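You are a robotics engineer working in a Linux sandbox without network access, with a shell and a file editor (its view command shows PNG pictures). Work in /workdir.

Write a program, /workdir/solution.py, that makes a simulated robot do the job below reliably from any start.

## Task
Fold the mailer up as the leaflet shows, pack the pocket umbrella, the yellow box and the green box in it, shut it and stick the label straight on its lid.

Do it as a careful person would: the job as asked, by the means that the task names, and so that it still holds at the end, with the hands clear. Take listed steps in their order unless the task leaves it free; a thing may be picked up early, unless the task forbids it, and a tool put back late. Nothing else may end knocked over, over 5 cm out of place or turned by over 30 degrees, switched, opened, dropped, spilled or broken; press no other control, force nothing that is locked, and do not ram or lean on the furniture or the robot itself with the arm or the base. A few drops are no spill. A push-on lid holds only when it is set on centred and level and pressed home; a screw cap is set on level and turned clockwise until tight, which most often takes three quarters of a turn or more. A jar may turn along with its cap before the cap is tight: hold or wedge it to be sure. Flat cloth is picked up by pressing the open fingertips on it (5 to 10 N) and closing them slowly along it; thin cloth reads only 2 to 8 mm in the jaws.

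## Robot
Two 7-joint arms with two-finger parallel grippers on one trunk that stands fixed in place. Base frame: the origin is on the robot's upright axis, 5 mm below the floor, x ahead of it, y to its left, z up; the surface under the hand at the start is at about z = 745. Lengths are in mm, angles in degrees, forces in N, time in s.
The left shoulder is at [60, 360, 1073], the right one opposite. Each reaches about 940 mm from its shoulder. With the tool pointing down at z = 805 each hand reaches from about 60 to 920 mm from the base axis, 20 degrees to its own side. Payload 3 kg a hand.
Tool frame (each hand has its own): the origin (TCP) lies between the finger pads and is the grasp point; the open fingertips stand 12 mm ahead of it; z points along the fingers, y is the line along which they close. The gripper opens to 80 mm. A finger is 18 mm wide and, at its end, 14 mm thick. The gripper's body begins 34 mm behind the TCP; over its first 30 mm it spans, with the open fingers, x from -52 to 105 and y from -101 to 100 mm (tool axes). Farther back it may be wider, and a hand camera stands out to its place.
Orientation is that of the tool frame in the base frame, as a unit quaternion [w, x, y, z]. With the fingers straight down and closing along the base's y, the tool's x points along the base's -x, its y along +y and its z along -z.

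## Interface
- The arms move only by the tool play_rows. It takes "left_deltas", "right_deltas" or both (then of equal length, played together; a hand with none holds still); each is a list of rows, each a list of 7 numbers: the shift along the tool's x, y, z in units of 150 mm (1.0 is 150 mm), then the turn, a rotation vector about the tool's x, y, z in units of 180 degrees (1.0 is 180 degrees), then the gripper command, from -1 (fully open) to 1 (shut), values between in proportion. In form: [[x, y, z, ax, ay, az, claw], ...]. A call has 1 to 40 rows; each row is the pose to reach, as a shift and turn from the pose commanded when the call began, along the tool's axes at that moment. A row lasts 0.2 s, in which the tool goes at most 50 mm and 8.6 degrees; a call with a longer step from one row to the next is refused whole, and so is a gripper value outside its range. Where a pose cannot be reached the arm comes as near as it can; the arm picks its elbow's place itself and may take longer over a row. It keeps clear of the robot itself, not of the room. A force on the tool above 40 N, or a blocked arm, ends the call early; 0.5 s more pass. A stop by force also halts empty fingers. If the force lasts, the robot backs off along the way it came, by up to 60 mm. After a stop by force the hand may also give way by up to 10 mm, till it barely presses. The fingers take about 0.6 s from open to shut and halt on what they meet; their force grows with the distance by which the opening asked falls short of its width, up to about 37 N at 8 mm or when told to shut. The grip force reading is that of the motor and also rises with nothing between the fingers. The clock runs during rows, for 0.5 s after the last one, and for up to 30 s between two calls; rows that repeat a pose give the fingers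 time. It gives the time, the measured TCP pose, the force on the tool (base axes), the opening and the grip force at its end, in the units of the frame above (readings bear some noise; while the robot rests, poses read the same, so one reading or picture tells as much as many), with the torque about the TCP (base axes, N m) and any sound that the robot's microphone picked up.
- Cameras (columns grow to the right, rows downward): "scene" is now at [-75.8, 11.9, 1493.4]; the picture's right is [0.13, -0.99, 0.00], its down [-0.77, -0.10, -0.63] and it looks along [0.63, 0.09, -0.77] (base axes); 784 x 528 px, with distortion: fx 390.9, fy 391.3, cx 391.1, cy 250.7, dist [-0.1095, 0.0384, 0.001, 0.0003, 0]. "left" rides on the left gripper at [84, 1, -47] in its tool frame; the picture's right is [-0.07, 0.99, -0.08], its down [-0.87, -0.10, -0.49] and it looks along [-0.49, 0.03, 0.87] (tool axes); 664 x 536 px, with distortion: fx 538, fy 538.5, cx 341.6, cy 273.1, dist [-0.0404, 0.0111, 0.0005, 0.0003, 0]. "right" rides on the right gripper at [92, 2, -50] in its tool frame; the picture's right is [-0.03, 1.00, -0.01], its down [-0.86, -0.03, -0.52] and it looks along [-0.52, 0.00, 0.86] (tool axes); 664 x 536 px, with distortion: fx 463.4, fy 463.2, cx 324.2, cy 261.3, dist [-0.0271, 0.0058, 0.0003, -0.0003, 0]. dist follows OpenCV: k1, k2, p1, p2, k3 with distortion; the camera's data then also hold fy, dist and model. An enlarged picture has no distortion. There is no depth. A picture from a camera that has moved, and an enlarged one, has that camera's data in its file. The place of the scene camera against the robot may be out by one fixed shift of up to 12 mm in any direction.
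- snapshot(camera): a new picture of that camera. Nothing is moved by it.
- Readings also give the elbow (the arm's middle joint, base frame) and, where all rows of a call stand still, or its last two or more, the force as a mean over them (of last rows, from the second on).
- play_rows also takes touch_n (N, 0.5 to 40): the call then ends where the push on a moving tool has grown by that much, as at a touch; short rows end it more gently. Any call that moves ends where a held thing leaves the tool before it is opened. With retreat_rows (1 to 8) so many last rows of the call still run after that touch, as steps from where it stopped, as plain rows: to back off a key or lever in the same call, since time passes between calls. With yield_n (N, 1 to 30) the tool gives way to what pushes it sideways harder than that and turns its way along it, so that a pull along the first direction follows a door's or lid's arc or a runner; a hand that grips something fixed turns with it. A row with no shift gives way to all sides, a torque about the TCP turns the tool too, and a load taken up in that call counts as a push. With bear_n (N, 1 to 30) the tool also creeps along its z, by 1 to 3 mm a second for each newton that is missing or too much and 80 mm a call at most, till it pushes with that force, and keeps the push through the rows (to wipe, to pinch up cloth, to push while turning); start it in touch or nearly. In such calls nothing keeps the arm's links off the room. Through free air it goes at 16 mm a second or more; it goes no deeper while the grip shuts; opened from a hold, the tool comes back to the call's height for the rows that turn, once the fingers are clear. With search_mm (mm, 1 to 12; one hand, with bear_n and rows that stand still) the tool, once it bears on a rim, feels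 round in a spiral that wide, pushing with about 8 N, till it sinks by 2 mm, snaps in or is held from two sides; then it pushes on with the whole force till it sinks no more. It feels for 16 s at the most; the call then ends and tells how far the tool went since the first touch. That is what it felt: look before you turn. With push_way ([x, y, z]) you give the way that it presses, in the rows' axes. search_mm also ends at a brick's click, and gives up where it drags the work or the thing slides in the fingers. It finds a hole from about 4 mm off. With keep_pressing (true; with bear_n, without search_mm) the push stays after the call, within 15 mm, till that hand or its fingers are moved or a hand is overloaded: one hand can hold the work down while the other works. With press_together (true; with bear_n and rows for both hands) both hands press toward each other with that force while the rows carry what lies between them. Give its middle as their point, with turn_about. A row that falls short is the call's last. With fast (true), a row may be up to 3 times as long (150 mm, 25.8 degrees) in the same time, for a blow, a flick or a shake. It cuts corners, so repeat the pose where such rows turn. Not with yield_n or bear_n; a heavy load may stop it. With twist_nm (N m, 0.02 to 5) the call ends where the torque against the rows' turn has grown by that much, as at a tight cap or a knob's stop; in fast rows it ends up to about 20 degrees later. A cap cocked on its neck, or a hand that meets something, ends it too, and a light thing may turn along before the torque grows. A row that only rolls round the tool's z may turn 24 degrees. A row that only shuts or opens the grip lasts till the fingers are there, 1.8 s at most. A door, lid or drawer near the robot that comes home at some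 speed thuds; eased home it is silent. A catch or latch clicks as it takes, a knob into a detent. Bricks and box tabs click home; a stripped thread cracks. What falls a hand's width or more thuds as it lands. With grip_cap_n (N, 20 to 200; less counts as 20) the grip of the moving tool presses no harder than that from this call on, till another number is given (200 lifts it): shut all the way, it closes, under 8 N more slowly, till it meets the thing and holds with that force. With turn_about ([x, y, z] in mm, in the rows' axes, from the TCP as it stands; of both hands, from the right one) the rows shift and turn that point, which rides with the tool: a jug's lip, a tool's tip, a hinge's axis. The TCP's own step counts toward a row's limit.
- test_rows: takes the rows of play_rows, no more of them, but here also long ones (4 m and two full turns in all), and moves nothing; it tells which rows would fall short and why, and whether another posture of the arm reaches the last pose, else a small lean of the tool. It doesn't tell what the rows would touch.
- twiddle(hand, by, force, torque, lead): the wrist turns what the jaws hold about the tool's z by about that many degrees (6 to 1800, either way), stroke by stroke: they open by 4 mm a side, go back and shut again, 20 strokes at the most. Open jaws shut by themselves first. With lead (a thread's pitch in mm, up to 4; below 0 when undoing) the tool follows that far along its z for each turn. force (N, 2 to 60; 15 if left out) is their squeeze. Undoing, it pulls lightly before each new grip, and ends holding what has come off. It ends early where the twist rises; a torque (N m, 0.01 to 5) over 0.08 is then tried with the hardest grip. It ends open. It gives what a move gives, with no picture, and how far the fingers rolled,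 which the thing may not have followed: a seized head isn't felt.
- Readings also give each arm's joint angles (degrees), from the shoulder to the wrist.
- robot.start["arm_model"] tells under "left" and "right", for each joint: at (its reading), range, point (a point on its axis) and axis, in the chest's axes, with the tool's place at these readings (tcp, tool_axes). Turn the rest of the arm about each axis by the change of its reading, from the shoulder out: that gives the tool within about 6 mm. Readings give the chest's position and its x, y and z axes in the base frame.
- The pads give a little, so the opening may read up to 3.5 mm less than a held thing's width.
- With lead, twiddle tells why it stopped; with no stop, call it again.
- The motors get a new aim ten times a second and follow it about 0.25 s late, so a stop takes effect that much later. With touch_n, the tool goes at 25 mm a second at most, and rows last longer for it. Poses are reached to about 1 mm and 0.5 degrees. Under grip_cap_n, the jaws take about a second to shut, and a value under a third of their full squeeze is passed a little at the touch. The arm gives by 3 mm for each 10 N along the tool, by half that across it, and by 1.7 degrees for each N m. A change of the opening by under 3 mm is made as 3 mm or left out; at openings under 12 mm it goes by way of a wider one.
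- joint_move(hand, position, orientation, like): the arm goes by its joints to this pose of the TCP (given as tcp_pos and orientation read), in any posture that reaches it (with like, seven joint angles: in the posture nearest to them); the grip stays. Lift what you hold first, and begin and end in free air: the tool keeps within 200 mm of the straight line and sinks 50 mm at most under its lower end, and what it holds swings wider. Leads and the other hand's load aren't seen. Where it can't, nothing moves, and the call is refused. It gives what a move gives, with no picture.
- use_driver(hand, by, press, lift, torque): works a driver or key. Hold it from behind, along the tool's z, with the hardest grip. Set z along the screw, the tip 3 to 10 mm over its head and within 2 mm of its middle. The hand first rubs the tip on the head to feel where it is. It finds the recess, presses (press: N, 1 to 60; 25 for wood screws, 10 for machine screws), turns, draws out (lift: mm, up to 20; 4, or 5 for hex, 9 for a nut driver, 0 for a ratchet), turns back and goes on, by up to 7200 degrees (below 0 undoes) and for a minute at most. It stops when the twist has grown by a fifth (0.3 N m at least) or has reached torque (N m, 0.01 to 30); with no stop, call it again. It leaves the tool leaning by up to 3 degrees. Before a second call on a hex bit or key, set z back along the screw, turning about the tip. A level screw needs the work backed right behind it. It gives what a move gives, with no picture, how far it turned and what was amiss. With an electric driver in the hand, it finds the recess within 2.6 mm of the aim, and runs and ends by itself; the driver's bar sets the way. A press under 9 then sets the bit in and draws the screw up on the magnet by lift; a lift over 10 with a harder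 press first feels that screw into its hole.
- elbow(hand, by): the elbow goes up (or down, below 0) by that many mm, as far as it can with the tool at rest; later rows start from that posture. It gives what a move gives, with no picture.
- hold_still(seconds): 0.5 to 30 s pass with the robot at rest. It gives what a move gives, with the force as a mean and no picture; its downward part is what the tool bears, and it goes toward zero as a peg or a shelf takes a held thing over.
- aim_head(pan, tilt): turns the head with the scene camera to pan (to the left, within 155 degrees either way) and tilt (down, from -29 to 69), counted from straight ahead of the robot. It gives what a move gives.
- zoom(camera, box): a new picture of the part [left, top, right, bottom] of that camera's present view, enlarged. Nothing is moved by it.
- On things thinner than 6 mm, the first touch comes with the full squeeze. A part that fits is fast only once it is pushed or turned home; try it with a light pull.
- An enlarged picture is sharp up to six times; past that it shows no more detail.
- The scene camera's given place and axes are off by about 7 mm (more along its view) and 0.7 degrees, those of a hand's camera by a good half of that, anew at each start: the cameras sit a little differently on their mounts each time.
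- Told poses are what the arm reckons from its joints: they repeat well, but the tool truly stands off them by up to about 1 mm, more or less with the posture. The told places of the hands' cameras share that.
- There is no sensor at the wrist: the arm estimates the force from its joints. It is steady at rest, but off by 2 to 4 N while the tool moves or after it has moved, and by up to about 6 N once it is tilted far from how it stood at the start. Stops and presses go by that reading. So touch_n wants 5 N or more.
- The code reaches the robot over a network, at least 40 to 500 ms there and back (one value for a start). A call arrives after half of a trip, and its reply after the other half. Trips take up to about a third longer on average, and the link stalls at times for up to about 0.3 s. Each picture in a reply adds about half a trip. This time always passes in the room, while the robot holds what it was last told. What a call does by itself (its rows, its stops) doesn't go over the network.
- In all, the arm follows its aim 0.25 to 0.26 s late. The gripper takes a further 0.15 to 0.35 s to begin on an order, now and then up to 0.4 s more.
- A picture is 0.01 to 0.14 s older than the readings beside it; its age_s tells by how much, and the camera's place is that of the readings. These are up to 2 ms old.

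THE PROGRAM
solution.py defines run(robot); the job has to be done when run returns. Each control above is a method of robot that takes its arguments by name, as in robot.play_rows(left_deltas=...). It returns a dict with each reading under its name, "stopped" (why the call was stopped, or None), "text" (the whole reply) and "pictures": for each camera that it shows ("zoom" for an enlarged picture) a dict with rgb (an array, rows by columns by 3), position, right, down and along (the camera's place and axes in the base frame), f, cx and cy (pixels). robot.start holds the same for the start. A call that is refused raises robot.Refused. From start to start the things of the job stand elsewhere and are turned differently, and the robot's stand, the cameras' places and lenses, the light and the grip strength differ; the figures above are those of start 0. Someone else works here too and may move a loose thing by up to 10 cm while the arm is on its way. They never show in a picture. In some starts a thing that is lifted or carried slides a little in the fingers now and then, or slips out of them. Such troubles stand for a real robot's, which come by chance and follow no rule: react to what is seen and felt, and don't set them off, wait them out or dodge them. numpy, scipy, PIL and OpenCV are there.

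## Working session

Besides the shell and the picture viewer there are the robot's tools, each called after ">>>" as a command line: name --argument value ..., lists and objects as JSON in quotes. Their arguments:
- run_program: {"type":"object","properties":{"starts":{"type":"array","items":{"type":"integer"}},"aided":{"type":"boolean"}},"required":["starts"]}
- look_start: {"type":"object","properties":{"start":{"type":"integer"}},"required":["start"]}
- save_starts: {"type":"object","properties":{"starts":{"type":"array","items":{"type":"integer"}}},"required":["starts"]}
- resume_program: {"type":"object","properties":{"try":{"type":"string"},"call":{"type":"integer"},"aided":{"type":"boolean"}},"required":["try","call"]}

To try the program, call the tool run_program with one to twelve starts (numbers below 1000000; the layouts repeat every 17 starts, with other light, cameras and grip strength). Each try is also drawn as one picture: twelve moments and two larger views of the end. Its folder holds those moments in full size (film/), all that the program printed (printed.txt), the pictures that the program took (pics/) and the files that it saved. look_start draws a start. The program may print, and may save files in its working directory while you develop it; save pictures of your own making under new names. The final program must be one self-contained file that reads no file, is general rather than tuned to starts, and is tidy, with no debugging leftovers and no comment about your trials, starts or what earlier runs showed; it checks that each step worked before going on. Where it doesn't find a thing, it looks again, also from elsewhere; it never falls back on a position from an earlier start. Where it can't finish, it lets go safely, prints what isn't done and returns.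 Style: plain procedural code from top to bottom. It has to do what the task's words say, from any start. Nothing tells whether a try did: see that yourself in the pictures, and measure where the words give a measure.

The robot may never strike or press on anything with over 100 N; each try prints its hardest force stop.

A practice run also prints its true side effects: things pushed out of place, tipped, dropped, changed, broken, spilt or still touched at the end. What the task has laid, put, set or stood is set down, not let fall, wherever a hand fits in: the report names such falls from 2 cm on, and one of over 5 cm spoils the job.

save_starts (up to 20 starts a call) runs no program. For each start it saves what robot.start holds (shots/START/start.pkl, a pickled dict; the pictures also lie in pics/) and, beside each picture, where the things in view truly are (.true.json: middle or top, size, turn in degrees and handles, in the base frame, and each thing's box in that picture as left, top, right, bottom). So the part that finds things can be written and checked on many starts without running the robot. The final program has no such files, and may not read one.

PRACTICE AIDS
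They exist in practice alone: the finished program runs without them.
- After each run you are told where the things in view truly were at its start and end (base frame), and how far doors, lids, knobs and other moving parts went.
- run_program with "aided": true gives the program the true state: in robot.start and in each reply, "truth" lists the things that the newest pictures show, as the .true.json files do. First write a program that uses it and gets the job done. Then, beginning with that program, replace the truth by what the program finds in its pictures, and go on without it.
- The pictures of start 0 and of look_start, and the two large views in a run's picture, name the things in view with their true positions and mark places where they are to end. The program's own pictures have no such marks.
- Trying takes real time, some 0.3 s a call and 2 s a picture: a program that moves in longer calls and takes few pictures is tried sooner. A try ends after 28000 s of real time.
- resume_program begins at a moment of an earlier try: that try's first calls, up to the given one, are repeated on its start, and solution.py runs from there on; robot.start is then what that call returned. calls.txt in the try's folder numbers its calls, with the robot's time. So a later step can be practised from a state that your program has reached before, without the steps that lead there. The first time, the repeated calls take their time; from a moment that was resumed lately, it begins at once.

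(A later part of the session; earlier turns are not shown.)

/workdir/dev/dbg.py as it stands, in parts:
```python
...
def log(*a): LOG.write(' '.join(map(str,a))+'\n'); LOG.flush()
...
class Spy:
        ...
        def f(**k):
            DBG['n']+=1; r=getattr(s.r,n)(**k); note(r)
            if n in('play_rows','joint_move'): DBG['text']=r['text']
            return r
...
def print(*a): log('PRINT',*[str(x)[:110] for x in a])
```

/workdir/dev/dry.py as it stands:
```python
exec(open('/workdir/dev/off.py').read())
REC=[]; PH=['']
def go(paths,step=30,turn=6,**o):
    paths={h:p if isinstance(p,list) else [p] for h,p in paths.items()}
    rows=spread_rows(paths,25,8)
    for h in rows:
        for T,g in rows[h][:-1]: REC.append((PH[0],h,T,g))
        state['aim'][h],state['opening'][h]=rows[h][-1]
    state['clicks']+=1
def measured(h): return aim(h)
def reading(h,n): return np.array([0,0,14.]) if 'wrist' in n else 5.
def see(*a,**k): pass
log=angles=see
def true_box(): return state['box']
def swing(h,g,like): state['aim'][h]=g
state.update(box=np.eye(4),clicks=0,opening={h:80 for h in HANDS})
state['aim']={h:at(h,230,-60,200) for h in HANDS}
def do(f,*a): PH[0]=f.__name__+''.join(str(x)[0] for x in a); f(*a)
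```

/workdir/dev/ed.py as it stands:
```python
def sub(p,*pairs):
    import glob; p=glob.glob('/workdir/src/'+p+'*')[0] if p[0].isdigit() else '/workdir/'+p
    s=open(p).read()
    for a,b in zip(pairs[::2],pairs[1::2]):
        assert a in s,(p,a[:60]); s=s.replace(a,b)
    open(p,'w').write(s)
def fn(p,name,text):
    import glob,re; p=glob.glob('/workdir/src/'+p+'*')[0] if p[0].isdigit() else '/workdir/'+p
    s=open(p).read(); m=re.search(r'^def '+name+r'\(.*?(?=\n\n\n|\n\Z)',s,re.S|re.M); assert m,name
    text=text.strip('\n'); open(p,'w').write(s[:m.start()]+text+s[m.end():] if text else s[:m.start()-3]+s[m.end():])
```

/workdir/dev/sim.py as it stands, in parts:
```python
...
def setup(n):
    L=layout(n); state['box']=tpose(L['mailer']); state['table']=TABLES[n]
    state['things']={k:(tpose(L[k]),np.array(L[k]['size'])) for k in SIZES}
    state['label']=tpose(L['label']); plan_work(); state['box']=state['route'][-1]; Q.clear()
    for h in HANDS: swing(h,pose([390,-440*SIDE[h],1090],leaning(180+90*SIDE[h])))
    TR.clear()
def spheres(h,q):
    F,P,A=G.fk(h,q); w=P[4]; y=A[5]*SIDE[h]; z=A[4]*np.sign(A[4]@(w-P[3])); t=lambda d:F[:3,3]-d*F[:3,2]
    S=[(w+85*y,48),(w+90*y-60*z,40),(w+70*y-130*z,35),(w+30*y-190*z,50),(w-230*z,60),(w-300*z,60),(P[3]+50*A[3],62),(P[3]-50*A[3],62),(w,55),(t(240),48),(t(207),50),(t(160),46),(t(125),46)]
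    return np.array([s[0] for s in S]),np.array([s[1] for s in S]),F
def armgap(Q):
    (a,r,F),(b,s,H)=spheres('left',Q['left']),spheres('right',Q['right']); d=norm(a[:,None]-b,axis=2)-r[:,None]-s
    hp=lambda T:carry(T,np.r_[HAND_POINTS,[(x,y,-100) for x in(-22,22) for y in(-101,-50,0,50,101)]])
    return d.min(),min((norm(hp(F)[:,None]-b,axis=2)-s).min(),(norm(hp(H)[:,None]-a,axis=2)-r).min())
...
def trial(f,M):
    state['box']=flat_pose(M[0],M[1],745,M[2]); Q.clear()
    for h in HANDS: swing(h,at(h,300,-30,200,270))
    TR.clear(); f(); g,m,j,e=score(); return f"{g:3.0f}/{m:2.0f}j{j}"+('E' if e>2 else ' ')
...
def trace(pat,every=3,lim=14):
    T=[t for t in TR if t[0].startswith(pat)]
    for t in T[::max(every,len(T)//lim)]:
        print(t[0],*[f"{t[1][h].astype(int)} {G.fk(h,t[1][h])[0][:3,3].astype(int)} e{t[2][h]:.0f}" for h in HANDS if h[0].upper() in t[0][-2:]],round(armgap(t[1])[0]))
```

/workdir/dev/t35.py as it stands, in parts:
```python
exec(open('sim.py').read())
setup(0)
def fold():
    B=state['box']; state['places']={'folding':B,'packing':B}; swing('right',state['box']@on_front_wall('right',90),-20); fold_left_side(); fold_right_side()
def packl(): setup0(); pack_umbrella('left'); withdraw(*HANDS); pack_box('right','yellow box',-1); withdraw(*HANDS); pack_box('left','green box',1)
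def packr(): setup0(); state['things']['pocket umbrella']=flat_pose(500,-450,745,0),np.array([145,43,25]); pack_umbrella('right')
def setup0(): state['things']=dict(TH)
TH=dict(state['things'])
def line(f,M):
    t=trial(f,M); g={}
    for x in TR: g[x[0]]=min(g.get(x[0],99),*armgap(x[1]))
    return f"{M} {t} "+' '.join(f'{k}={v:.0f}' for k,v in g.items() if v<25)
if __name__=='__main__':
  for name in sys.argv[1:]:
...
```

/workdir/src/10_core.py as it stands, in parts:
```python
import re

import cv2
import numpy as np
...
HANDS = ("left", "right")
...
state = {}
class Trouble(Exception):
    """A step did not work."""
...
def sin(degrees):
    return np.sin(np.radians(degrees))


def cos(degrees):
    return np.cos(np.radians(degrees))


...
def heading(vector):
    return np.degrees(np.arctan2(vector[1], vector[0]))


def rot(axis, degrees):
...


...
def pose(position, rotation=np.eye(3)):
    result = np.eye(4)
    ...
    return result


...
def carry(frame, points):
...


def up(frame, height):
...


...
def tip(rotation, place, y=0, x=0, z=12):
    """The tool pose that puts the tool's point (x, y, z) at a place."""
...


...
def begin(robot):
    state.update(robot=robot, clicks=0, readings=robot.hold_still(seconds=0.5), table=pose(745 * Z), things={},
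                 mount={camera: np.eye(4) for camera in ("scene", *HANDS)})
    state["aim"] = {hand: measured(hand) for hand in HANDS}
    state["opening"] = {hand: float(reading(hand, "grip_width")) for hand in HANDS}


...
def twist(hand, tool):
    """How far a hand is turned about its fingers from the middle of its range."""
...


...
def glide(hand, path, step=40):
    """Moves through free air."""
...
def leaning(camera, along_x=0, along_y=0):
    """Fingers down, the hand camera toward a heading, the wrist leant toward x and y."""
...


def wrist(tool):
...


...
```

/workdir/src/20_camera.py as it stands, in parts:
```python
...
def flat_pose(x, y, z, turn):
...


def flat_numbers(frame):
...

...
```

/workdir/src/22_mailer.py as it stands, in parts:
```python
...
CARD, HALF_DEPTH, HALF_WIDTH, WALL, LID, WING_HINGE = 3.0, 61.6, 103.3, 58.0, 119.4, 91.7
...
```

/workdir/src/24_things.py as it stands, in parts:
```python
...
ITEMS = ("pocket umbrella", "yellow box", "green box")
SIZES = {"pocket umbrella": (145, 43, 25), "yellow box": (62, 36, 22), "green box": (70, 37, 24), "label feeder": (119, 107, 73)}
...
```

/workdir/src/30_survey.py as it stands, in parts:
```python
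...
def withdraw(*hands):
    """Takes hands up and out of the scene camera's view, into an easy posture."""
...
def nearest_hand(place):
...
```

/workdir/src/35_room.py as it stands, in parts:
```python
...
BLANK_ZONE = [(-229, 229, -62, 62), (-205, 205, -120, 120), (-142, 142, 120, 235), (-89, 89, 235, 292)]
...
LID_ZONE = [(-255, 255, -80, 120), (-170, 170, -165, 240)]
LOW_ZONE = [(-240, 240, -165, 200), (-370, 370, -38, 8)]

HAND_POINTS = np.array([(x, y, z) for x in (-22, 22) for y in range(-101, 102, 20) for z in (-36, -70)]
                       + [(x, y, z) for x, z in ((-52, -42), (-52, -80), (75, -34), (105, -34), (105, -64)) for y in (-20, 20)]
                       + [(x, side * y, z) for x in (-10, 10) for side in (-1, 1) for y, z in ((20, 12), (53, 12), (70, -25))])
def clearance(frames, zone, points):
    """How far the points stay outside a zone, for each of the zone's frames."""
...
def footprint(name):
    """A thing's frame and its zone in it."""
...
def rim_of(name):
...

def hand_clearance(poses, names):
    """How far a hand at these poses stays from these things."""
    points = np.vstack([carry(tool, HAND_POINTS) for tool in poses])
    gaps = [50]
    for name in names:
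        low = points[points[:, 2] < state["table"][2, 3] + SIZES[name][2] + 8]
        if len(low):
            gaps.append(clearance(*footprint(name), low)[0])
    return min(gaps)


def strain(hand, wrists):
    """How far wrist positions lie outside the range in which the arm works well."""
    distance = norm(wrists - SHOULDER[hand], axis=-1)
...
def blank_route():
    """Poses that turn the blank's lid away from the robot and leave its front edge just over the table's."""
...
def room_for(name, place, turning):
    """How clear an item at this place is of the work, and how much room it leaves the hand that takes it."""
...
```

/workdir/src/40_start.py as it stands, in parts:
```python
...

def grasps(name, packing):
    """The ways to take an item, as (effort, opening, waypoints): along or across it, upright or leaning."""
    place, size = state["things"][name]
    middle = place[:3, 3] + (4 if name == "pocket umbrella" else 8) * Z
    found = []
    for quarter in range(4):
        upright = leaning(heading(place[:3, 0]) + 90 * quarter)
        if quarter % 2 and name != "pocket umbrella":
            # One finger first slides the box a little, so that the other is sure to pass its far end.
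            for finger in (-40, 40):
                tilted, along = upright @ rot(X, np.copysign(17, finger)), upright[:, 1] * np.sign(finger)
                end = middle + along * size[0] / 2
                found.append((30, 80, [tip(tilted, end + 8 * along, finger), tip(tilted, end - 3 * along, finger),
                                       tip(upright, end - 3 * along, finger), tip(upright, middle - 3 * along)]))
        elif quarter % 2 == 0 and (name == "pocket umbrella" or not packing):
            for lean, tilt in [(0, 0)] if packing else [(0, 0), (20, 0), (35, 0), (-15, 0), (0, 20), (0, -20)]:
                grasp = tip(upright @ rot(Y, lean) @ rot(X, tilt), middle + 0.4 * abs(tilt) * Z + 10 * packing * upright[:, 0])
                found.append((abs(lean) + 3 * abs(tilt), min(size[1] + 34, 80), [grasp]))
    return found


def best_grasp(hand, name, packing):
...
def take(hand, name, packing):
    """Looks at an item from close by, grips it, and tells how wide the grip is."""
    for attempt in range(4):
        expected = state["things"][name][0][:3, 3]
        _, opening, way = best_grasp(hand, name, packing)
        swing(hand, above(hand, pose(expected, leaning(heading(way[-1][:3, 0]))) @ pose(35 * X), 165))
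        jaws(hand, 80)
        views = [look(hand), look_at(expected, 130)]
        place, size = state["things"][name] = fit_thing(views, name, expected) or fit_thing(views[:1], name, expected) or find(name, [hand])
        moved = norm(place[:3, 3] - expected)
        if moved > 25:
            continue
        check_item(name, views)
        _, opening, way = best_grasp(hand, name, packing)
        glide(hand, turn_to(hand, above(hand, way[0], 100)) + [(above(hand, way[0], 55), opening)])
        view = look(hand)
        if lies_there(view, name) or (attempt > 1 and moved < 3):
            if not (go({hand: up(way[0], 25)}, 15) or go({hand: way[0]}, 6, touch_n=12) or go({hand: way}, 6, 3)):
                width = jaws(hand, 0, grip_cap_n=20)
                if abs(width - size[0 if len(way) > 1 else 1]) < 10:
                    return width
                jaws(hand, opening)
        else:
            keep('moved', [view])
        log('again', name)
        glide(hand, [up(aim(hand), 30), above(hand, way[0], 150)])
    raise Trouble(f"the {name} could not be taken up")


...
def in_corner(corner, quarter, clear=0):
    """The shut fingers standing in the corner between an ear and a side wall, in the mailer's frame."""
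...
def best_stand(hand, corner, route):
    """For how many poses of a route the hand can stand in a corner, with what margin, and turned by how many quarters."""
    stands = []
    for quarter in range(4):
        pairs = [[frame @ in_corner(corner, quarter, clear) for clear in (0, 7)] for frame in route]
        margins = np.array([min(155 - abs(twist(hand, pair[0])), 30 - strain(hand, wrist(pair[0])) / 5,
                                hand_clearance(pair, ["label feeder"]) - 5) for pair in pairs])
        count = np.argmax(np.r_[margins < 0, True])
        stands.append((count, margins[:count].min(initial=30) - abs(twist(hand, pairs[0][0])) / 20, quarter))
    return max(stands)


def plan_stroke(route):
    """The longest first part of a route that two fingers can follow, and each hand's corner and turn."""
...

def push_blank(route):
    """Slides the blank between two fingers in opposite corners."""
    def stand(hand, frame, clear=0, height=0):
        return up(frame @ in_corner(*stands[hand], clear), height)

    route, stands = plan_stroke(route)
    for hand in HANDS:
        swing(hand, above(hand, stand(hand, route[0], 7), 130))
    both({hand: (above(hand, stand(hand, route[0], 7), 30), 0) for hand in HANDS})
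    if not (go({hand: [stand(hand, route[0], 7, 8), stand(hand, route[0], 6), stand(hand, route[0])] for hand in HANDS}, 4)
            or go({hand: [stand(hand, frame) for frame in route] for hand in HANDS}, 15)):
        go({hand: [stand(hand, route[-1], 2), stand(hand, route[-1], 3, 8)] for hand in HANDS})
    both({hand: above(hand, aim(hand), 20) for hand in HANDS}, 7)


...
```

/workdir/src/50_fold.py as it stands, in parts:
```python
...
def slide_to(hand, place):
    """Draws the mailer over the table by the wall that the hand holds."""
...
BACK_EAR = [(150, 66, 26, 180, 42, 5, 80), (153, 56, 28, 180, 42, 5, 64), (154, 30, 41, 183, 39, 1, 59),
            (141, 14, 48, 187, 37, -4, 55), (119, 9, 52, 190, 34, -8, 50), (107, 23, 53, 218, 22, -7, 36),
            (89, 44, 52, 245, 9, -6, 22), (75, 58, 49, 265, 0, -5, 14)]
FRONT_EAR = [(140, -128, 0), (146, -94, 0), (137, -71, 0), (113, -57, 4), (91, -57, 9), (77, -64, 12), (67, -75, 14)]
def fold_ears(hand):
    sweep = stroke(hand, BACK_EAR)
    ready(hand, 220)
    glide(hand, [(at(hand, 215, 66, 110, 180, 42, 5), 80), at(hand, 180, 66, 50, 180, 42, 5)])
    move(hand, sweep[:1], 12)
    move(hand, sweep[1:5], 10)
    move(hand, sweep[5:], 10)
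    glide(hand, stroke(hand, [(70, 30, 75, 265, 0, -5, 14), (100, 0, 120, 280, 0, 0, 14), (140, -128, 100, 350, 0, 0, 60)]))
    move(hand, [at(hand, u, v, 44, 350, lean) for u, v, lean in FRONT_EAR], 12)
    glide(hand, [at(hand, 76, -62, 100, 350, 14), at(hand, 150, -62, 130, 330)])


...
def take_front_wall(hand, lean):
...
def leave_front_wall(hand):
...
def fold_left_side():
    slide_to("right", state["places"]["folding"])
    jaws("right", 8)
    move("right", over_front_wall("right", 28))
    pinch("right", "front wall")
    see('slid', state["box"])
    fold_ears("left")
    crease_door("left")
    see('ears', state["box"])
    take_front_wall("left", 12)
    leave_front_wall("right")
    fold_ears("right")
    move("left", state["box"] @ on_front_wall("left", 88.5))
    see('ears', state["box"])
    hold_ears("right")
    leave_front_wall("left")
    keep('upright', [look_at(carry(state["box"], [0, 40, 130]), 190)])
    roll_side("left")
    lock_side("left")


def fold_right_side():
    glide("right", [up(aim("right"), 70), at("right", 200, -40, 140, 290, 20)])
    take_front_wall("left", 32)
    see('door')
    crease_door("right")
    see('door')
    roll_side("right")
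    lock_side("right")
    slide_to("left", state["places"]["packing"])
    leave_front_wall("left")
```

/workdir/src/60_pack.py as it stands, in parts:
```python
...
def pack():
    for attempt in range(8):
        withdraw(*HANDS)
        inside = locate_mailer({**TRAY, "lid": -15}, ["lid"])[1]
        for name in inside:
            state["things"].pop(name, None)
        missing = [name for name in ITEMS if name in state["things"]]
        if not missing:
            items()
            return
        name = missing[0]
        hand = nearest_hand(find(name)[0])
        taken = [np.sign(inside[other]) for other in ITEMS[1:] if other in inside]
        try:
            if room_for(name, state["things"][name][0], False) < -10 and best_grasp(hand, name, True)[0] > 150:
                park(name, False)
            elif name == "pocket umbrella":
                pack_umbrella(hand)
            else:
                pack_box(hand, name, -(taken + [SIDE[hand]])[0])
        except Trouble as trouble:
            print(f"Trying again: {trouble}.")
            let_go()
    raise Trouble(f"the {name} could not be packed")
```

```bash
cd /workdir/dev; python3 - <<'E'
exec(open('/workdir/dev/ed.py').read())
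sub('50','(107, 23, 53, 218, 22, -7, 36)','(107, 23, 53, 218, 27, -7, 36)',
 '(89, 44, 52, 245, 9, -6, 22), (75, 58, 49, 265, 0, -5, 14)]','(90, 44, 52, 245, 20, -6, 22), (77, 58, 49, 265, 15, -5, 14)]',
 '[(70, 30, 75, 265, 0, -5, 14), (100, 0, 120, 280, 0, 0, 14), (140','[(79, 30, 75, 265, 15, -5, 14), (110, 0, 120, 280, 15, 0, 14), (140')
E
python3 t35.py fold
```

```text
fold (520, 0, -90)  20/17j4  fold_earsR=20
fold (526, 38, -85)  23/14j4  fold_earsR=23
fold (514, 38, -100)   6/13j4  fold_earsR=6
fold (573, 5, -90)  31/25j4  
fold (529, 79, -90)  13/12j4  fold_earsR=13
fold (518, 100, -95)  -2/11j4  fold_earsR=-2
fold (544, 163, -90)   6/11j4  fold_earsR=6
fold (474, 197, -100)   5/ 2j4  fold_earsR=5 fold_left_sideL=12 roll_sideL=15 lock_sideL=20
```

```bash
cd /workdir/dev; cat > t39.py <<'E'
__name__='x'
exec(open('t35.py').read())
for M in [(518,100,-95),(474,197,-100)]:
    trial(fold,M); print(M)
    for t in TR:
        if t[0]=='fold_earsR' and min(armgap(t[1]))<22:
            (a,r,F),(b,s,H)=spheres('left',t[1]['left']),spheres('right',t[1]['right']); d=norm(a[:,None]-b,axis=2)-r[:,None]-s
            print(carry(inv(t[3]),H[:3,3]).astype(int),t[1]['right'].astype(int),t[1]['left'].astype(int),np.round(armgap(t[1])),np.unravel_index(d.argmin(),d.shape))
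E
python3 t39.py
```

```text
(518, 100, -95)
[89 44 52] [ 38  33   1 119  48  12  22] [  11   18   14  148   36   10 -106] [ 17. 114.] (np.int64(0), np.int64(0))
[85 48 51] [ 39  34  -1 117  43  14  20] [  11   18   14  148   36   10 -106] [ 14. 119.] (np.int64(0), np.int64(0))
[81 53 50] [ 41  35  -2 116  39  15  19] [  11   18   14  148   36   10 -106] [ 12. 109.] (np.int64(0), np.int64(0))
[76 58 49] [ 42  36  -4 114  34  17  16] [  11   18   14  148   36   10 -106] [ 10. 101.] (np.int64(0), np.int64(0))
[78 43 61] [ 43  33  -4 117  34  17  17] [  11   18   14  148   36   10 -106] [ 2. 90.] (np.int64(0), np.int64(0))
[79 29 74] [ 45  30  -5 120  34  17  18] [  11   18   14  148   36   10 -106] [-2. 81.] (np.int64(0), np.int64(0))
[89 19 89] [ 43  26  -4 123  33  19  14] [  11   18   14  148   36   10 -106] [11. 77.] (np.int64(0), np.int64(0))
(474, 197, -100)
[110  19  52] [ 39  35  15 116  87   0  30] [   3   12   12  156   48   12 -132] [14. 94.] (np.int64(0), np.int64(0))
[107  22  52] [ 42  35  11 118  75   0  36] [   3   12   12  156   48   12 -132] [ 8. 95.] (np.int64(0), np.int64(0))
[102  28  52] [ 46  35   6 118  66   2  40] [   3   12   12  156   48   12 -132] [ 8. 98.] (np.int64(0), np.int64(0))
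[98 33 52] [ 49  35   1 117  58   5  41] [   3   12   12  156   48   12 -132] [  9. 103.] (np.int64(0), np.int64(0))
[94 38 52] [ 52  36  -1 117  52   7  41] [   3   12   12  156   48   12 -132] [ 10. 108.] (np.int64(0), np.int64(0))
[89 44 52] [ 55  36  -5 115  47   9  40] [   3   12   12  156   48   12 -132] [  9. 113.] (np.int64(0), np.int64(0))
[85 48 51] [ 56  37  -7 114  42  12  38] [   3   12   12  156   48   12 -132] [  8. 112.] (np.int64(0), np.int64(0))
[81 53 50] [ 57  38  -8 112  38  14  36] [   3   12   12  156   48   12 -132] [  7. 108.] (np.int64(0), np.int64(0))
[76 57 49] [ 57  39 -10 110  34  17  33] [   3   12   12  156   48   12 -132] [  5. 101.] (np.int64(0), np.int64(0))
[78 43 61] [ 59  36 -11 113  33  17  35] [   3   12   12  156   48   12 -132] [ 7. 87.] (np.int64(0), np.int64(0))
[79 29 74] [ 61  34 -12 115  33  17  36] [   3   12   12  156   48   12 -132] [13. 68.] (np.int64(0), np.int64(0))
[110   0 119] [ 58  23  -9 124  30  21  23] [   3   12   12  156   48   12 -132] [56. 18.] (np.int64(1), np.int64(0))
[113 -14 117] [ 58  22  -8 126  27  22  18] [   3   12   12  156   48   12 -132] [64. 15.] (np.int64(1), np.int64(0))
[116 -28 115] [ 58  21  -7 127  25  23  13] [   3   12   12  156   48   12 -132] [61. 14.] (np.int64(0), np.int64(12))
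[120 -42 113] [ 59  20  -7 128  22  24   9] [   3   12   12  156   48   12 -132] [57. 13.] (np.int64(0), np.int64(12))
[ 67 -75  44] [ 51  33   5 123  13  11 -26] [   3   12   12  156   48   12 -132] [21. 94.] (np.int64(0), np.int64(10))
```

```bash
cd /workdir/dev; python3 - <<'E'
exec(open('/workdir/dev/ed.py').read())
sub('50','(107, 23, 53, 218, 27, -7, 36)','(108, 23, 52, 218, 30, -7, 36)',
 '(90, 44, 52, 245, 20, -6, 22), (77, 58, 49, 265, 15, -5, 14)]','(91, 44, 49, 245, 25, -6, 22), (78, 58, 46, 265, 22, -5, 14)]',
 '[(79, 30, 75, 265, 15, -5, 14), (110, 0, 120, 280, 15, 0, 14), (140, -128, 100, 350, 0,','[(88, 30, 75, 265, 24, -5, 14), (120, 0, 115, 280, 22, 0, 14), (140, -128, 100, 350, 5,',
 'take_front_wall("left", 12)','take_front_wall("left", 14)')
E
python3 t35.py fold; python3 t39.py
```

```text
fold (520, 0, -90)  23/16j4  fold_earsR=23
fold (526, 38, -85)  24/13j4  fold_earsR=24
fold (514, 38, -100)  30/13j4  
fold (573, 5, -90)  31/24j4  
fold (529, 79, -90)  33/12j4  
fold (518, 100, -95)  16/10j4  fold_earsR=16
fold (544, 163, -90)  22/11j4  fold_earsR=22
fold (474, 197, -100)   8/ 4j4  fold_earsR=8 fold_left_sideL=11 roll_sideL=15 lock_sideL=20
(518, 100, -95)
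[82 53 47] [ 34  36   4 116  53  13   3] [  10   18   15  147   44   11 -113] [ 21. 119.] (np.int64(0), np.int64(0))
[77 58 46] [ 35  36   3 115  49  13   1] [  10   18   15  147   44   11 -113] [ 18. 112.] (np.int64(0), np.int64(0))
[82 44 60] [ 34  33   5 118  51  13   0] [  10   18   15  147   44   11 -113] [ 16. 103.] (np.int64(0), np.int64(0))
[87 29 75] [ 32  29   7 122  53  12  -2] [  10   18   15  147   44   11 -113] [18. 96.] (np.int64(0), np.int64(0))
(474, 197, -100)
[103  28  51] [ 42  36  10 115  83   2  22] [   3   12   11  156   52   14 -136] [ 16. 103.] (np.int64(0), np.int64(0))
[99 33 50] [ 44  36   8 115  75   3  24] [   3   12   11  156   52   14 -136] [ 12. 108.] (np.int64(0), np.int64(0))
[95 38 49] [ 46  36   5 115  68   4  24] [   3   12   11  156   52   14 -136] [ 11. 114.] (np.int64(0), np.int64(0))
[90 44 49] [ 49  37   2 114  62   6  24] [   3   12   11  156   52   14 -136] [ 10. 114.] (np.int64(0), np.int64(0))
[86 48 48] [ 50  38   0 113  58   7  22] [   3   12   11  156   52   14 -136] [  9. 109.] (np.int64(0), np.int64(0))
[82 53 47] [ 51  38  -1 112  53   9  19] [   3   12   11  156   52   14 -136] [  9. 104.] (np.int64(0), np.int64(0))
[77 58 46] [ 51  39  -2 111  49  10  17] [   3   12   11  156   52   14 -136] [  8. 100.] (np.int64(0), np.int64(0))
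[82 43 60] [ 51  36  -1 115  51   9  15] [   3   12   11  156   52   14 -136] [12. 81.] (np.int64(0), np.int64(0))
[87 29 75] [ 50  32   0 118  53   8  14] [   3   12   11  156   52   14 -136] [19. 64.] (np.int64(0), np.int64(0))
```

```bash
cd /workdir/dev; cat > t40.py <<'E'
exec(open('sim.py').read())
for N in range(17):
    setup(N); state['box']=state['route'][0]
    s=''
    for n in ITEMS:
        g={o:clearance(*footprint(o),rim_of(n))[0] for o in state['things'] if o!=n}
        o=min(g,key=g.get); p=state['things'][n][0]; l=inv(state['label'])@p
        if g['label feeder']<90: s+=f" {n[:5]} fd {g['label feeder']:.0f} at {l[:2,3].astype(int)} {heading(l[:3,0]):.0f} room {room_for(n,p,True):.0f}/{room_for(n,p,False):.0f};"
        elif g[o]<40: s+=f" {n[:5]}-{o[:5]} {g[o]:.0f};"
    print(N,state['label'][:2,3].astype(int),int(heading(state['label'][:3,0])),s)
E
python3 t40.py; cat ../src/24_things.py | sed -n 1,157p
```

```text
0 [ 656 -280] -130  yello fd 47 at [123 -95] -10 room -41/-41; green-pocke 32;
1 [ 652 -321] -101 
2 [ 534 -370] -53  green fd 17 at [-121  -28] -26 room -54/-54;
3 [ 623 -274] -108  pocke-yello 26; yello-pocke 32; green fd 76 at [ 151 -107] -144 room -24/-24;
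4 [ 566 -255] -106  yello fd 78 at [ -73 -161] -95 room -55/-55;
5 [ 758 -387] -117  green fd 64 at [ 150 -116] 94 room -21/-21;
6 [ 624 -331] -70  pocke-green 35; yello fd 23 at [-108  -64] -2 room -67/-67;
7 [ 605 -327] -119  yello-pocke 37;
8 [ 626 -342] -96 
9 [ 628 -191] -86  green fd 78 at [  -3 -164] 130 room -18/-18;
10 [ 381 -331] -113  green fd 14 at [-26 -96] 91 room -64/-64;
11 [ 490 -182] -85  green fd 89 at [-113 -157] 4 room -56/-9;
12 [ 537 -423] -80  green fd 27 at [-81 -76] -46 room -64/-64;
13 [ 756 -347] -80 
14 [ 503 -400] -118  yello fd 36 at [  60 -111] -138 room -49/-49;
15 [ 691 -352] -92  yello fd 62 at [-154  -88] 154 room -84/-84;
16 [ 593 -342] -63  yello fd 45 at [   1 -131] -122 room -29/-29;


# ---------------------------------------------------------------- seeing the table and what stands on it

ITEMS = ("pocket umbrella", "yellow box", "green box")
SIZES = {"pocket umbrella": (145, 43, 25), "yellow box": (62, 36, 22), "green box": (70, 37, 24), "label feeder": (119, 107, 73)}
LABEL = rectangle(-30, 30, -45, 45)
TABLE = rectangle(4, 590, -595, 595)


def find_table(view, near):
    """The table's frame: the middle of its front edge, x inward."""
    def falls(turn):
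        image, seen = from_above(view, view["tone"][..., 2].copy(), flat_pose(*near, turn), xs, ys)
        return [np.clip(slope, -0.3, 0.3) * seen for slope in np.gradient(blurred(image, 0.7))]

    xs, ys = np.arange(-450, 300, 2.0), np.arange(-900, 900, 2.0)
    turn = max(np.arange(-20, 20, 0.5), key=lambda turn: falls(turn)[0][:, 200:700].sum(1).max())
    inward, leftward = falls(turn)
    front = inward[:, 200:700].sum(1).argmax()
    ends = np.mean(np.clip(blurred(leftward, 1.5), -0.03, 0.03)[front + 5:front + 220], 0)
    return flat_pose(*near, turn) @ pose([xs[front], ys[np.argmax(ends[:300] - ends[600:]) + 300], 0])


def region(view, frame, outline):
    """The part of a picture that shows a level outline."""
    mask = np.zeros(view["tone"].shape[:2], np.uint8)
    return cv2.fillPoly(mask, [np.round(project(view, carry(frame, along_outline(outline, 10)[0]))).astype(np.int32)], 1) > 0


def table_top(view):
    return region(view, state["table"], TABLE)


def table_tint(view):
    """The colour that the bare table has in this camera."""
    tones = view["tone"][table_top(view)]
    tint = np.median(tones[tones[:, 2] > np.percentile(tones[:, 2], 40)], 0)
    return tint - tint.mean()


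def colour_of(view, name):
    """How much each pixel looks like this thing; 1 is about half way from the table's colour to the thing's."""
    red, green, blue = np.moveaxis(blurred(view["tone"], 0.8) - state["tint"][view["camera"]], 2, 0)
    if name == "yellow box":
        return ((red + green) / 2 - blue) / 0.52
    if name == "green box":
        return (green - red) / 0.29 * (green > blue - 0.05)
    return (blue - red + 0.6 * (np.percentile(green[table_top(view)], 70) - green)) / 0.5


def patches(view, name, level):
    """The convex outlines, in pixels, of the patches on the table that have this thing's colour."""
    top = table_top(view)
    if not top.any():
        return []
    coloured = cv2.morphologyEx(((colour_of(view, name) > level) & top).astype(np.uint8), cv2.MORPH_OPEN, np.ones((3, 3)))
    joined = cv2.morphologyEx(coloured, cv2.MORPH_CLOSE, np.ones((5, 5)))
    return [cv2.convexHull(contour)[:, 0] for contour in cv2.findContours(joined, cv2.RETR_EXTERNAL, cv2.CHAIN_APPROX_SIMPLE)[0]]


def blob_of(view, name, level, near):
    """The patch that has this thing's size as well, or None."""
    blobs = []
    for hull in patches(view, name, level):
        middle = on_level(view, hull.mean(0), state["table"][2, 3])[0]
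        model = project(view, middle + solid(name, SIZES[name])).astype(np.float32)
        ratio = (cv2.contourArea(hull) + 1) / (cv2.contourArea(cv2.convexHull(model)) + 1)
        if 0.5 < ratio < 1.8 and in_picture(view, hull).all() and (near is None or norm(middle - near) < 150):
            blobs.append((abs(np.log(ratio)), hull))
    return min(blobs, key=lambda blob: blob[0])[1] if blobs else None


def lies_there(view, name):
    """Whether a close picture, which may hold only part of an item, shows it where it is thought to lie."""
    place, (length, width, height) = state["things"][name]
    inset = along_outline(rectangle(8 - length / 2, length / 2 - 8, 13 - width / 2, width / 2 - 13), 4)[0] + height * Z
    pixels = project(view, carry(place, inset))
    pixels = pixels[in_picture(view, pixels, 6)].tolist()
    return any(sum(cv2.pointPolygonTest(hull, pixel, False) > 0 for pixel in pixels) >= 0.9 * len(pixels)
               for hull in patches(view, name, 0.8))


def solid(name, size):
    """Points whose convex hull is the thing."""
    section = [(-1, -1), (-1, 1), (1, -1), (1, 1)]
    if name == "pocket umbrella":
        section = [(y * across, z * high) for y, z in section for across, high in ((1, 0.3), (0.8, 0.8), (0.3, 1))]
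    return np.array([(x, y, z + 1) for x in (-1, 1) for y, z in section]) * size / 2


def fit_solid(name, sights):
    """Fits a thing's place, turn and size to its outlines in some views."""
    size, height = np.array(SIZES[name]), state["table"][2, 3]
    ways = np.array([cos(np.arange(0, 360, 7.5)), sin(np.arange(0, 360, 7.5))])

    def errors(numbers):
        points = carry(flat_pose(*numbers[:2], height, numbers[2]), solid(name, numbers[3:]))
        return np.concatenate([((project(view, points) @ ways).max(0) - (hull @ ways).max(0) - 0.7)
                               * norm(points[0] - view["pose"][:3, 3]) / view["focal"][0] for view, hull in sights]
                              + [50 * (numbers[3:] / size - 1)])

    middle = on_level(sights[0][0], sights[0][1].mean(0), height + size[2] / 2)[0]
    return min((least_squares(errors, np.r_[middle[:2], turn, size], loss="soft_l1", max_nfev=20) for turn in range(0, 180, 45)),
               key=lambda fit: fit.cost)


def fit_thing(views, name, near=None):
    """A thing's pose on the table and its size, from the views that show it whole, or None."""
    found = []
    for level in (1, 0.8, 1.25):
        sights = [(view, hull) for view in views for hull in [blob_of(view, name, level, near)] if hull is not None]
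        if sights:
            fit = fit_solid(name, sights)
            found.append((max(np.std(fit.fun) / 3.5, *abs(fit.x[3:] / SIZES[name] - 1) / [0.25, 0.35, 0.45]), *fit.x))
            if min(found)[0] < 0.5:
                break
    state["debug"] = min(found) if found else None
    if not found or min(found)[0] > 1:
        return None
    _, x, y, turn, *size = min(found)
    return flat_pose(x, y, state["table"][2, 3], turn), np.array(size)


def contents(view):
    """The items that show in the tray's opening, each with how far to the right it lies."""
    rim = up(state["box"], WALL)
    opening, found = region(view, rim, rectangle(-93, 93, -58, 58)), {}
    for name, level, share in zip(ITEMS, (1.3, 0.9, 0.9), (0.12, 0.02, 0.02)):
        pixels = np.argwhere(opening & (colour_of(view, name) > level))[:, ::-1]
        if len(pixels) > share * opening.sum():
            found[name] = carry(inv(rim), on_level(view, pixels.mean(0), rim[2, 3]))[0, 0]
    return found


def fit_label(views, frame, freedom):
    """Fits the label's pose to its edges against what it lies on. Also gives the share of them that fit."""
    def errors(numbers):
        trial = frame @ flat_pose(*numbers * freedom)
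        return np.concatenate([misfit(view, carry(trial, points), normals @ trial[:3, :3].T, pixels)[falls > 0.15]
                               for view, (pixels, falls) in zip(views, edges)])

    points, normals = along_outline(LABEL, 3, 2)
    images = [cv2.morphologyEx(blurred(view["tone"][..., 2], 0.6), cv2.MORPH_CLOSE, np.ones((7, 7))) for view in views]
    numbers = np.zeros(4)
    for reach in (12, 6, 3):
        trial = frame @ flat_pose(*numbers * freedom)
        edges = [find_edges(view, image, carry(trial, points), normals @ trial[:3, :3].T, reach) for view, image in zip(views, images)]
        numbers = least_squares(lambda trial: np.r_[errors(trial), trial], numbers, loss="cauchy", f_scale=reach / 4).x
    return frame @ flat_pose(*numbers * freedom), np.sum(abs(errors(numbers)) < 1) / (len(points) * len(views))


def label_on_feeder(views, feeder):
    """The label's pose: its free end, toward -y, stands out over the feeder's front."""
    tops = [feeder[0] @ flat_pose(0, 0, SIZES["label feeder"][2] + 1.5, turn) for turn in range(0, 360, 90)]
    top = max(tops, key=lambda top: from_above(views[0], brightness(views[0]), top, np.arange(-20, 21), np.arange(-45, -10))[0].mean())
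    return fit_label(views, top @ pose(-43 * Y), [10, 10, len(views) - 1, 5])
```

```bash
cd /workdir/dev; python3 - <<'E'
exec(open('/workdir/dev/ed.py').read())
fn('40','grasps','''def grasps(name, packing):
    """The ways to take an item, as (effort, opening, waypoints): along or across it, upright or leaning."""
    place, size = state["things"][name]
    is_box = name != "pocket umbrella"
    for quarter, lean in product(range(4), [0] if packing else [0, 20, 35, 47, -15]):
        camera = heading(place[:3, 0]) + 90 * quarter
        upright, leant = leaning(camera), leaning(camera) @ rot(Y, lean)
        middle = place[:3, 3] + max(8 * is_box, 4 + 7 * abs(sin(lean))) * Z
        if quarter % 2 and is_box:
            # One finger first slides the box a little, so that the other is sure to pass its far end.
            for finger in (-40, 40):
                tilted, along = rot(upright[:, 0], np.copysign(17, finger)) @ leant, upright[:, 1] * np.sign(finger)
                end = middle + along * size[0] / 2
                yield 30 + abs(lean), 80, [tip(tilted, end + 8 * along, finger), tip(tilted, end - 3 * along, finger),
                                           tip(leant, end - 3 * along, finger), tip(leant, middle - 3 * along)]
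        elif quarter % 2 == 0 and not (is_box and packing):
            for shift, turn in [(10, 0)] if packing else product((0, -15, 15), (0, -20, 20)):
                yield (abs(lean) + abs(shift) + 2 * abs(turn), min(size[1] + 34 + abs(turn), 80),
                       [tip(rot(Z, turn) @ leant, middle + shift * upright[:, 0])])
''')
sub('10','import re\n','import re\nfrom itertools import product\n')
E
cat > t41.py <<'E'
exec(open('sim.py').read())
import time
rng=np.random.default_rng(0); R=[]
for N in range(17):
    setup(N); state['box']=state['route'][0]
    for n in ITEMS:
        p0,s=state['things'][n]; oth=[o for o in state['things'] if o!=n]
        for k in range(9):
            a=rng.uniform(0,360); d=rng.uniform(55,90)*(k>0); p=pose([d*cos(a),d*sin(a),0])@p0; state['things'][n]=p,s
            g=min(clearance(*footprint(o),rim_of(n))[0] for o in oth)
            if g<0 or clearance(state['box'],BLANK_ZONE,rim_of(n))[0]<0: continue
            if g>110: R.append(50); continue
            t=time.time(); c,o,w=best_grasp(nearest_hand(p),n,False); t=time.time()-t; r=hand_clearance(w,oth); R.append(r)
            l=inv(state['label'])@p
            if r<5 or (k==0 and c>40): print(N,n[:5],k,l[:2,3].astype(int),int(heading(l[:3,0])),f'g{g:.0f} cost {c:.0f} room {r:.0f} lean {np.degrees(np.arccos(-w[-1][2,2])):.0f} n{len(w)} {t:.2f}s')
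        state['things'][n]=p0,s
print(len(R),np.mean(np.array(R)<3))
E
python3 t41.py
```

```text
10 green 0 [-26 -96] 91 g14 cost 164 room 14 lean 0 n1 0.01s
12 green 0 [-81 -76] -46 g27 cost 53 room 15 lean 15 n4 0.01s
340 0.0
```

```bash
cd /workdir/dev; python3 - <<'E'
exec(open('/workdir/dev/ed.py').read())
fn('35','hand_clearance','''def hand_clearance(poses, names):
    """How far a hand at these poses stays from these things, and from the tray once that is folded."""
    points = np.vstack([carry(tool, HAND_POINTS) for tool in poses])
    obstacles = [(*footprint(name), SIZES[name][2]) for name in names]
    if state["folded"]:
        obstacles.append((state["box"], TRAY_ZONE, WALL + LID))
    gaps = [50]
    for frame, zone, height in obstacles:
        low = points[points[:, 2] < state["table"][2, 3] + height + 8]
        if len(low):
            gaps.append(clearance(frame, zone, low)[0])
    return min(gaps)
''')
sub('35','LOW_ZONE = ','TRAY_ZONE = [(-105, 105, -64, 64), (-142, 142, 55, 100)]\nLOW_ZONE = ')
sub('10','things={},\n                 mount','things={},\n                 folded=False, mount')
sub('50','''    slide_to("left", state["places"]["packing"])
    leave_front_wall("left")
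''','''    slide_to("left", state["places"]["packing"])
    leave_front_wall("left")
    state["folded"] = True
''')
fn('40','best_grasp','''def grasp_room(name, way):
    return hand_clearance(way, [other for other in state["things"] if other != name])


def best_grasp(hand, name, packing):
    def cost(effort, way):
        turned, strained = abs(twist(hand, way[0])), strain(hand, wrist(way[0]))
        return (effort + 0.1 * turned + 10 * max(turned - 130, 0) + 0.1 * strained + 2 * max(strained - 70, 0)
                + 25 * max(9 - grasp_room(name, way), 0))

    return min(((cost(effort, way), opening, way) for effort, opening, way in grasps(name, packing)), key=lambda grasp: grasp[0])
''')
sub('40','''        _, opening, way = best_grasp(hand, name, packing)
        glide(hand, turn_to''','''        _, opening, way = best_grasp(hand, name, packing)
        if grasp_room(name, way) < 3:
            raise Trouble(f"the hand has no room at the {name}")
        glide(hand, turn_to''',
'''            if not (go({hand: up(way[0], 25)}, 15) or go({hand: way[0]}, 6, touch_n=12) or go({hand: way}, 6, 3)):''',
'''            if not (go({hand: [up(way[0], 25), way[0]]}, 6, touch_n=12) or go({hand: way}, 6, 3)):''')
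sub('60','''            if room_for(name, state["things"][name][0], False) < -10 and best_grasp(hand, name, True)[0] > 150:
''','''            cost, _, way = best_grasp(hand, name, True)
            if grasp_room(name, way) < 6 or cost > 150 and room_for(name, state["things"][name][0], False) < -10:
''')
E
grep -n "state.update\|state=" dry.py | head; cat t33.py
```

```text
16:state.update(box=np.eye(4),clicks=0,opening={h:80 for h in HANDS})
exec(open('sim.py').read())
print(G.AM['right']['range'])
for n in [int(a) for a in sys.argv[1:]] or range(17):
    setup(n); B=state['box']; state['box']=state['route'][0]; s=''
    for k in range(5):
        withdraw(*HANDS); TR.clear(); R=blank_route(); r,st=plan_stroke(R); push_blank(R); state['box']=r[-1]
        s+=f" | {len(r)}/{len(R)} c{st['right'][0]} q{st['left'][1]}{st['right'][1]} clr{hand_clearance([f@in_corner(*st['right']) for f in r],['label feeder']):.0f} {report(15)}"
        if gap(B,r[-1])[1]<3: break
    print(n,s)
```

```bash
cd /workdir/dev; sed -i 's/state.update(box=np.eye(4),clicks=0,/state.update(box=np.eye(4),folded=False,clicks=0,/' dry.py; sed -i "s/state\['table'\]=TABLES\[n\]$/state['table']=TABLES[n]; state['folded']=False/" sim.py; python3 t33.py; grep -v "^ *#.*glide" ../runs/111_start11/log.txt | head -20 | cut -c1-260
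```

```text
[[-164.0, 164.0], [-99.0, 99.0], [-164.0, 164.0], [6.0, 174.0], [-164.0, 164.0], [-33.0, 179.0], [-209.0, 119.0]]
0  | 8/8 c[ 1 -1] q20 clr50 {}
1  | 9/9 c[1 1] q23 clr50 {}
2  | 22/41 c[-1  1] q00 clr16 {} | 25/25 c[1 1] q31 clr50 {'push_blankLR lj4': 5}
3  | 12/12 c[ 1 -1] q20 clr50 {}
4  | 9/9 c[ 1 -1] q30 clr50 {}
5  | 14/34 c[-1  1] q02 clr50 {} | 25/25 c[1 1] q31 clr50 {}
6  | 19/19 c[1 1] q13 clr50 {'push_blankLR lj4': 1}
7  | 15/34 c[-1 -1] q12 clr50 {} | 25/25 c[ 1 -1] q13 clr29 {}
8  | 9/9 c[ 1 -1] q20 clr50 {}
9  | 11/11 c[ 1 -1] q20 clr50 {}
10  | 12/12 c[1 1] q20 clr50 {'push_blankLR lj4': 1}
11  | 19/24 c[ 1 -1] q12 clr17 {'push_blankLR lj4': 1, 'push_blankLR lerr': -4} | 12/12 c[ 1 -1] q20 clr19 {'push_blankLR lj4': 5}
12  | 10/40 c[-1  1] q12 clr50 {} | 16/35 c[-1 -1] q12 clr19 {} | 25/25 c[ 1 -1] q13 clr50 {}
13  | 14/33 c[-1  1] q00 clr22 {} | 25/25 c[1 1] q31 clr50 {}
14  | 8/8 c[ 1 -1] q20 clr50 {'push_blankLR rj4': 4}
15  | 8/8 c[ 1 -1] q20 clr50 {}
16  | 11/13 c[1 1] q22 clr23 {} | 9/9 c[ 1 -1] q20 clr50 {}
#29 cal [469. 167.  -2.] 0 err [ 1.7 -0.4  1.   0.5]
[44 survey] again green box
[85 clear_room] #89 blank [469. 167.  -1.] 0.92 err [ 1.8 -0.1  1.   0.5]
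 #94 push_blank l e[30.9 11.7] F[-1  1  2] g0.0[  62   23  -37  162   94   14 -208] r e[53.5 11.7] F[0 2 1] g0.0[ 56  30 -10 132  18  17  80] stopped in row 29 (left hand): force at 70 N (the  
#101 blank [390. 169. -48.] 0.86 err [1.  1.1 1.  0.9]
#114 blank [340. 124. -82.] 0.84 err [0.8 2.  1.  0.3]
#127 blank [336. 129. -86.] 0.87 err [0.7 1.9 1.  0. ]
[127 turn_blank] [141 raise_walls]  #148 fold_ears l e[10.4 11.3] F[2 2 2] g15.7[ 50  27 -33 137  55  22 -26] out of reach ['left hand out of reach, approached as far as the arm can: row 15 (row 15: the arm would meet the other arm; short by 5.0 mm and 6.0 deg
EXC Trouble('the left arm stopped: out of reach') [('run', 1717), ('steps', 1700), ('fold_left_side', 1252), ('fold_ears', 1135), ('move', 206)]
#150 pic 02exc b=45.2 f=87.9 beL=148.1 ('at', [-1, -1, 0], 1)
```

```bash
cd /workdir/dev; cat > t42.py <<'E'
exec(open('sim.py').read())
import glob,re
for d in sorted(glob.glob('/workdir/runs/1[01][0-9]_start*')):
    n=int(d.split('start')[1])%17
    try: t=open(d+'/log.txt').read()
    except: continue
    m=re.findall(r'blank \[\s*([-\d.]+)\s+([-\d.]+)\s+([-\d.]+)\s*\]',t)
    if len(m)<2: continue
    setup(n); s=''
    for x,y,a in np.array(m,float):
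        state['box']=flat_pose(x,y,745,a); r=blank_route(); e=flat_numbers(inv(r[-1])@state['box']); s+=f" ({e[0]:.0f},{e[1]:.0f},{e[3]:.0f})"
    print(d[-11:],s)
E
python3 t42.py
```

```text
110_start10  (19,43,22) (4,1,2)
110_start11  (-27,144,83) (-26,54,25) (5,13,4) (6,13,2) (-2,12,-1)
/110_start3  (29,65,-23) (4,7,-1)
/110_start6  (121,128,59) (15,-19,9) (2,-7,4)
/110_start7  (39,75,133) (49,93,89) (-2,-4,2)
/110_start9  (1,44,18) (2,10,-0) (2,6,-0)
111_start10  (19,43,22) (5,3,2)
111_start11  (-27,144,84) (-36,65,37) (4,11,3) (-1,8,-1)
111_start13  (114,55,-128) (56,-8,-88) (1,-12,-3) (1,-7,-1)
111_start14  (137,20,4) (5,4,-1)
111_start15  (-3,49,3) (0,9,1) (-1,8,1) (-1,7,1)
```

```bash
cd /workdir/dev; python3 - <<'E'
exec(open('/workdir/dev/ed.py').read())
sub('40','''        push_blank(route)
''','''        slack = np.array([2, 7, 0, 1])
        lag = np.clip(flat_numbers(inv(route[-4]) @ route[-1]), -slack, slack)
        push_blank(route + [route[-1] @ flat_pose(*lag)])
''',
'''        margins = np.array([min(155 - abs(twist(hand, pair[0])), 30 - strain(hand, wrist(pair[0])) / 5,
                                hand_clearance(pair, ["label feeder"]) - 5) for pair in pairs])
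''','''        margins = np.array([min(min(155 - abs(twist(hand, pair[0])), 30) - strain(hand, wrist(pair[0])) / 5,
                                hand_clearance(pair, ["label feeder"]) - 5) for pair in pairs])
''')
E
python3 t33.py; cat > t43.py <<'E'
exec(open('sim.py').read())
setup(11); state['box']=state['route'][0]; withdraw(*HANDS); TR.clear(); R=blank_route(); r,st=plan_stroke(R); push_blank(R); trace('push',2,20)
print([ (int(twist('left',f@in_corner(*st['left']))),int(strain('left',wrist(f@in_corner(*st['left']))))) for f in r])
E
python3 t43.py
```

```text
[[-164.0, 164.0], [-99.0, 99.0], [-164.0, 164.0], [6.0, 174.0], [-164.0, 164.0], [-33.0, 179.0], [-209.0, 119.0]]
0  | 8/8 c[ 1 -1] q20 clr50 {}
1  | 9/9 c[1 1] q23 clr50 {}
2  | 22/41 c[-1  1] q00 clr16 {} | 25/25 c[1 1] q31 clr50 {'push_blankLR lj4': 5}
3  | 12/12 c[ 1 -1] q20 clr50 {}
4  | 9/9 c[ 1 -1] q30 clr50 {}
5  | 14/34 c[-1  1] q02 clr50 {} | 25/25 c[1 1] q31 clr50 {}
6  | 19/19 c[1 1] q13 clr50 {'push_blankLR lj4': 1}
7  | 15/34 c[-1 -1] q12 clr50 {} | 25/25 c[ 1 -1] q13 clr29 {}
8  | 9/9 c[ 1 -1] q20 clr50 {}
9  | 11/11 c[ 1 -1] q20 clr50 {}
10  | 12/12 c[1 1] q20 clr50 {'push_blankLR lj4': 1}
11  | 19/24 c[ 1 -1] q12 clr17 {'push_blankLR lj4': 1, 'push_blankLR lerr': -4} | 12/12 c[ 1 -1] q20 clr19 {'push_blankLR lj4': 5}
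12  | 10/40 c[-1  1] q12 clr50 {} | 16/35 c[-1 -1] q12 clr19 {} | 25/25 c[ 1 -1] q13 clr50 {}
13  | 14/33 c[-1  1] q00 clr22 {} | 25/25 c[1 1] q31 clr50 {}
14  | 8/8 c[ 1 -1] q20 clr50 {'push_blankLR rj4': 4}
15  | 8/8 c[ 1 -1] q20 clr50 {}
16  | 11/13 c[1 1] q22 clr23 {} | 9/9 c[ 1 -1] q20 clr50 {}
push_blankLR [ 24 -10   0 165   0  49 -66] [288 252 859] e0 [36 45  0 82  0 52 38] [640  74 859] e0 87
push_blankLR [ 24  -3   0 171   0  26 -66] [288 252 809] e0 [36 50  0 81  0 48 38] [640  74 809] e0 122
push_blankLR [  0   9  11 173 -44   4 -36] [288 252 773] e0 [36 54  0 80  0 45 38] [640  74 773] e0 160
push_blankLR [  17   19  -10  159 -110   -3   26] [289 251 754] e0 [36 56  0 78  0 44 38] [639  75 754] e0 177
push_blankLR [  21   20  -13  159 -106   -4   23] [295 245 754] e0 [37 56  0 79  0 44 39] [633  81 754] e0 161
push_blankLR [  21   20  -13  159 -106   -4   23] [295 245 754] e0 [37 56  0 79  0 44 39] [633  81 754] e0 161
push_blankLR [  21   20  -13  159 -106   -4   23] [295 245 754] e0 [37 56  0 79  0 44 39] [633  81 754] e0 161
push_blankLR [  19   20  -12  158 -113   -4   20] [293 257 754] e0 [38 48 -1 94  1 36 46] [602  43 754] e0 173
push_blankLR [  20   21  -15  156 -117   -6   14] [301 267 754] e0 [ 38  43  -3 105   4  31  52] [574  10 754] e0 182
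push_blankLR [  17   22  -17  154 -124   -8    7] [313 294 754] e0 [ 41  39  -4 113   6  27  60] [544  -1 754] e0 195
push_blankLR [  12   23  -17  151 -131   -8    1] [321 321 754] e0 [ 45  36  -6 120   8  23  69] [505  -6 754] e0 212
push_blankLR [  10   23  -16  150 -136   -9   -3] [326 335 754] e0 [ 49  32  -7 129  11  19  77] [457 -16 754] e0 229
push_blankLR [   6   24  -15  147 -142  -10   -9] [336 358 754] e0 [ 55  29  -8 134  14  16  88] [413  -9 754] e0 251
push_blankLR [  11   27  -17  142 -145  -13  -10] [357 345 754] e0 [ 58  26  -8 141  18  12  95] [377 -29 754] e0 267
push_blankLR [  12   26  -19  142 -146  -14  -10] [359 349 762] e0 [ 58  24  -9 143  18  13  95] [376 -33 762] e0 275
[(-21, 115), (-21, 115), (-21, 115), (-21, 115), (-21, 115), (-26, 119), (-31, 121), (-37, 122), (-43, 118), (-51, 114), (-58, 115), (-65, 114), (-73, 113), (-78, 111), (-85, 110), (-91, 106), (-99, 101), (-102, 92), (-105, 81)]
```

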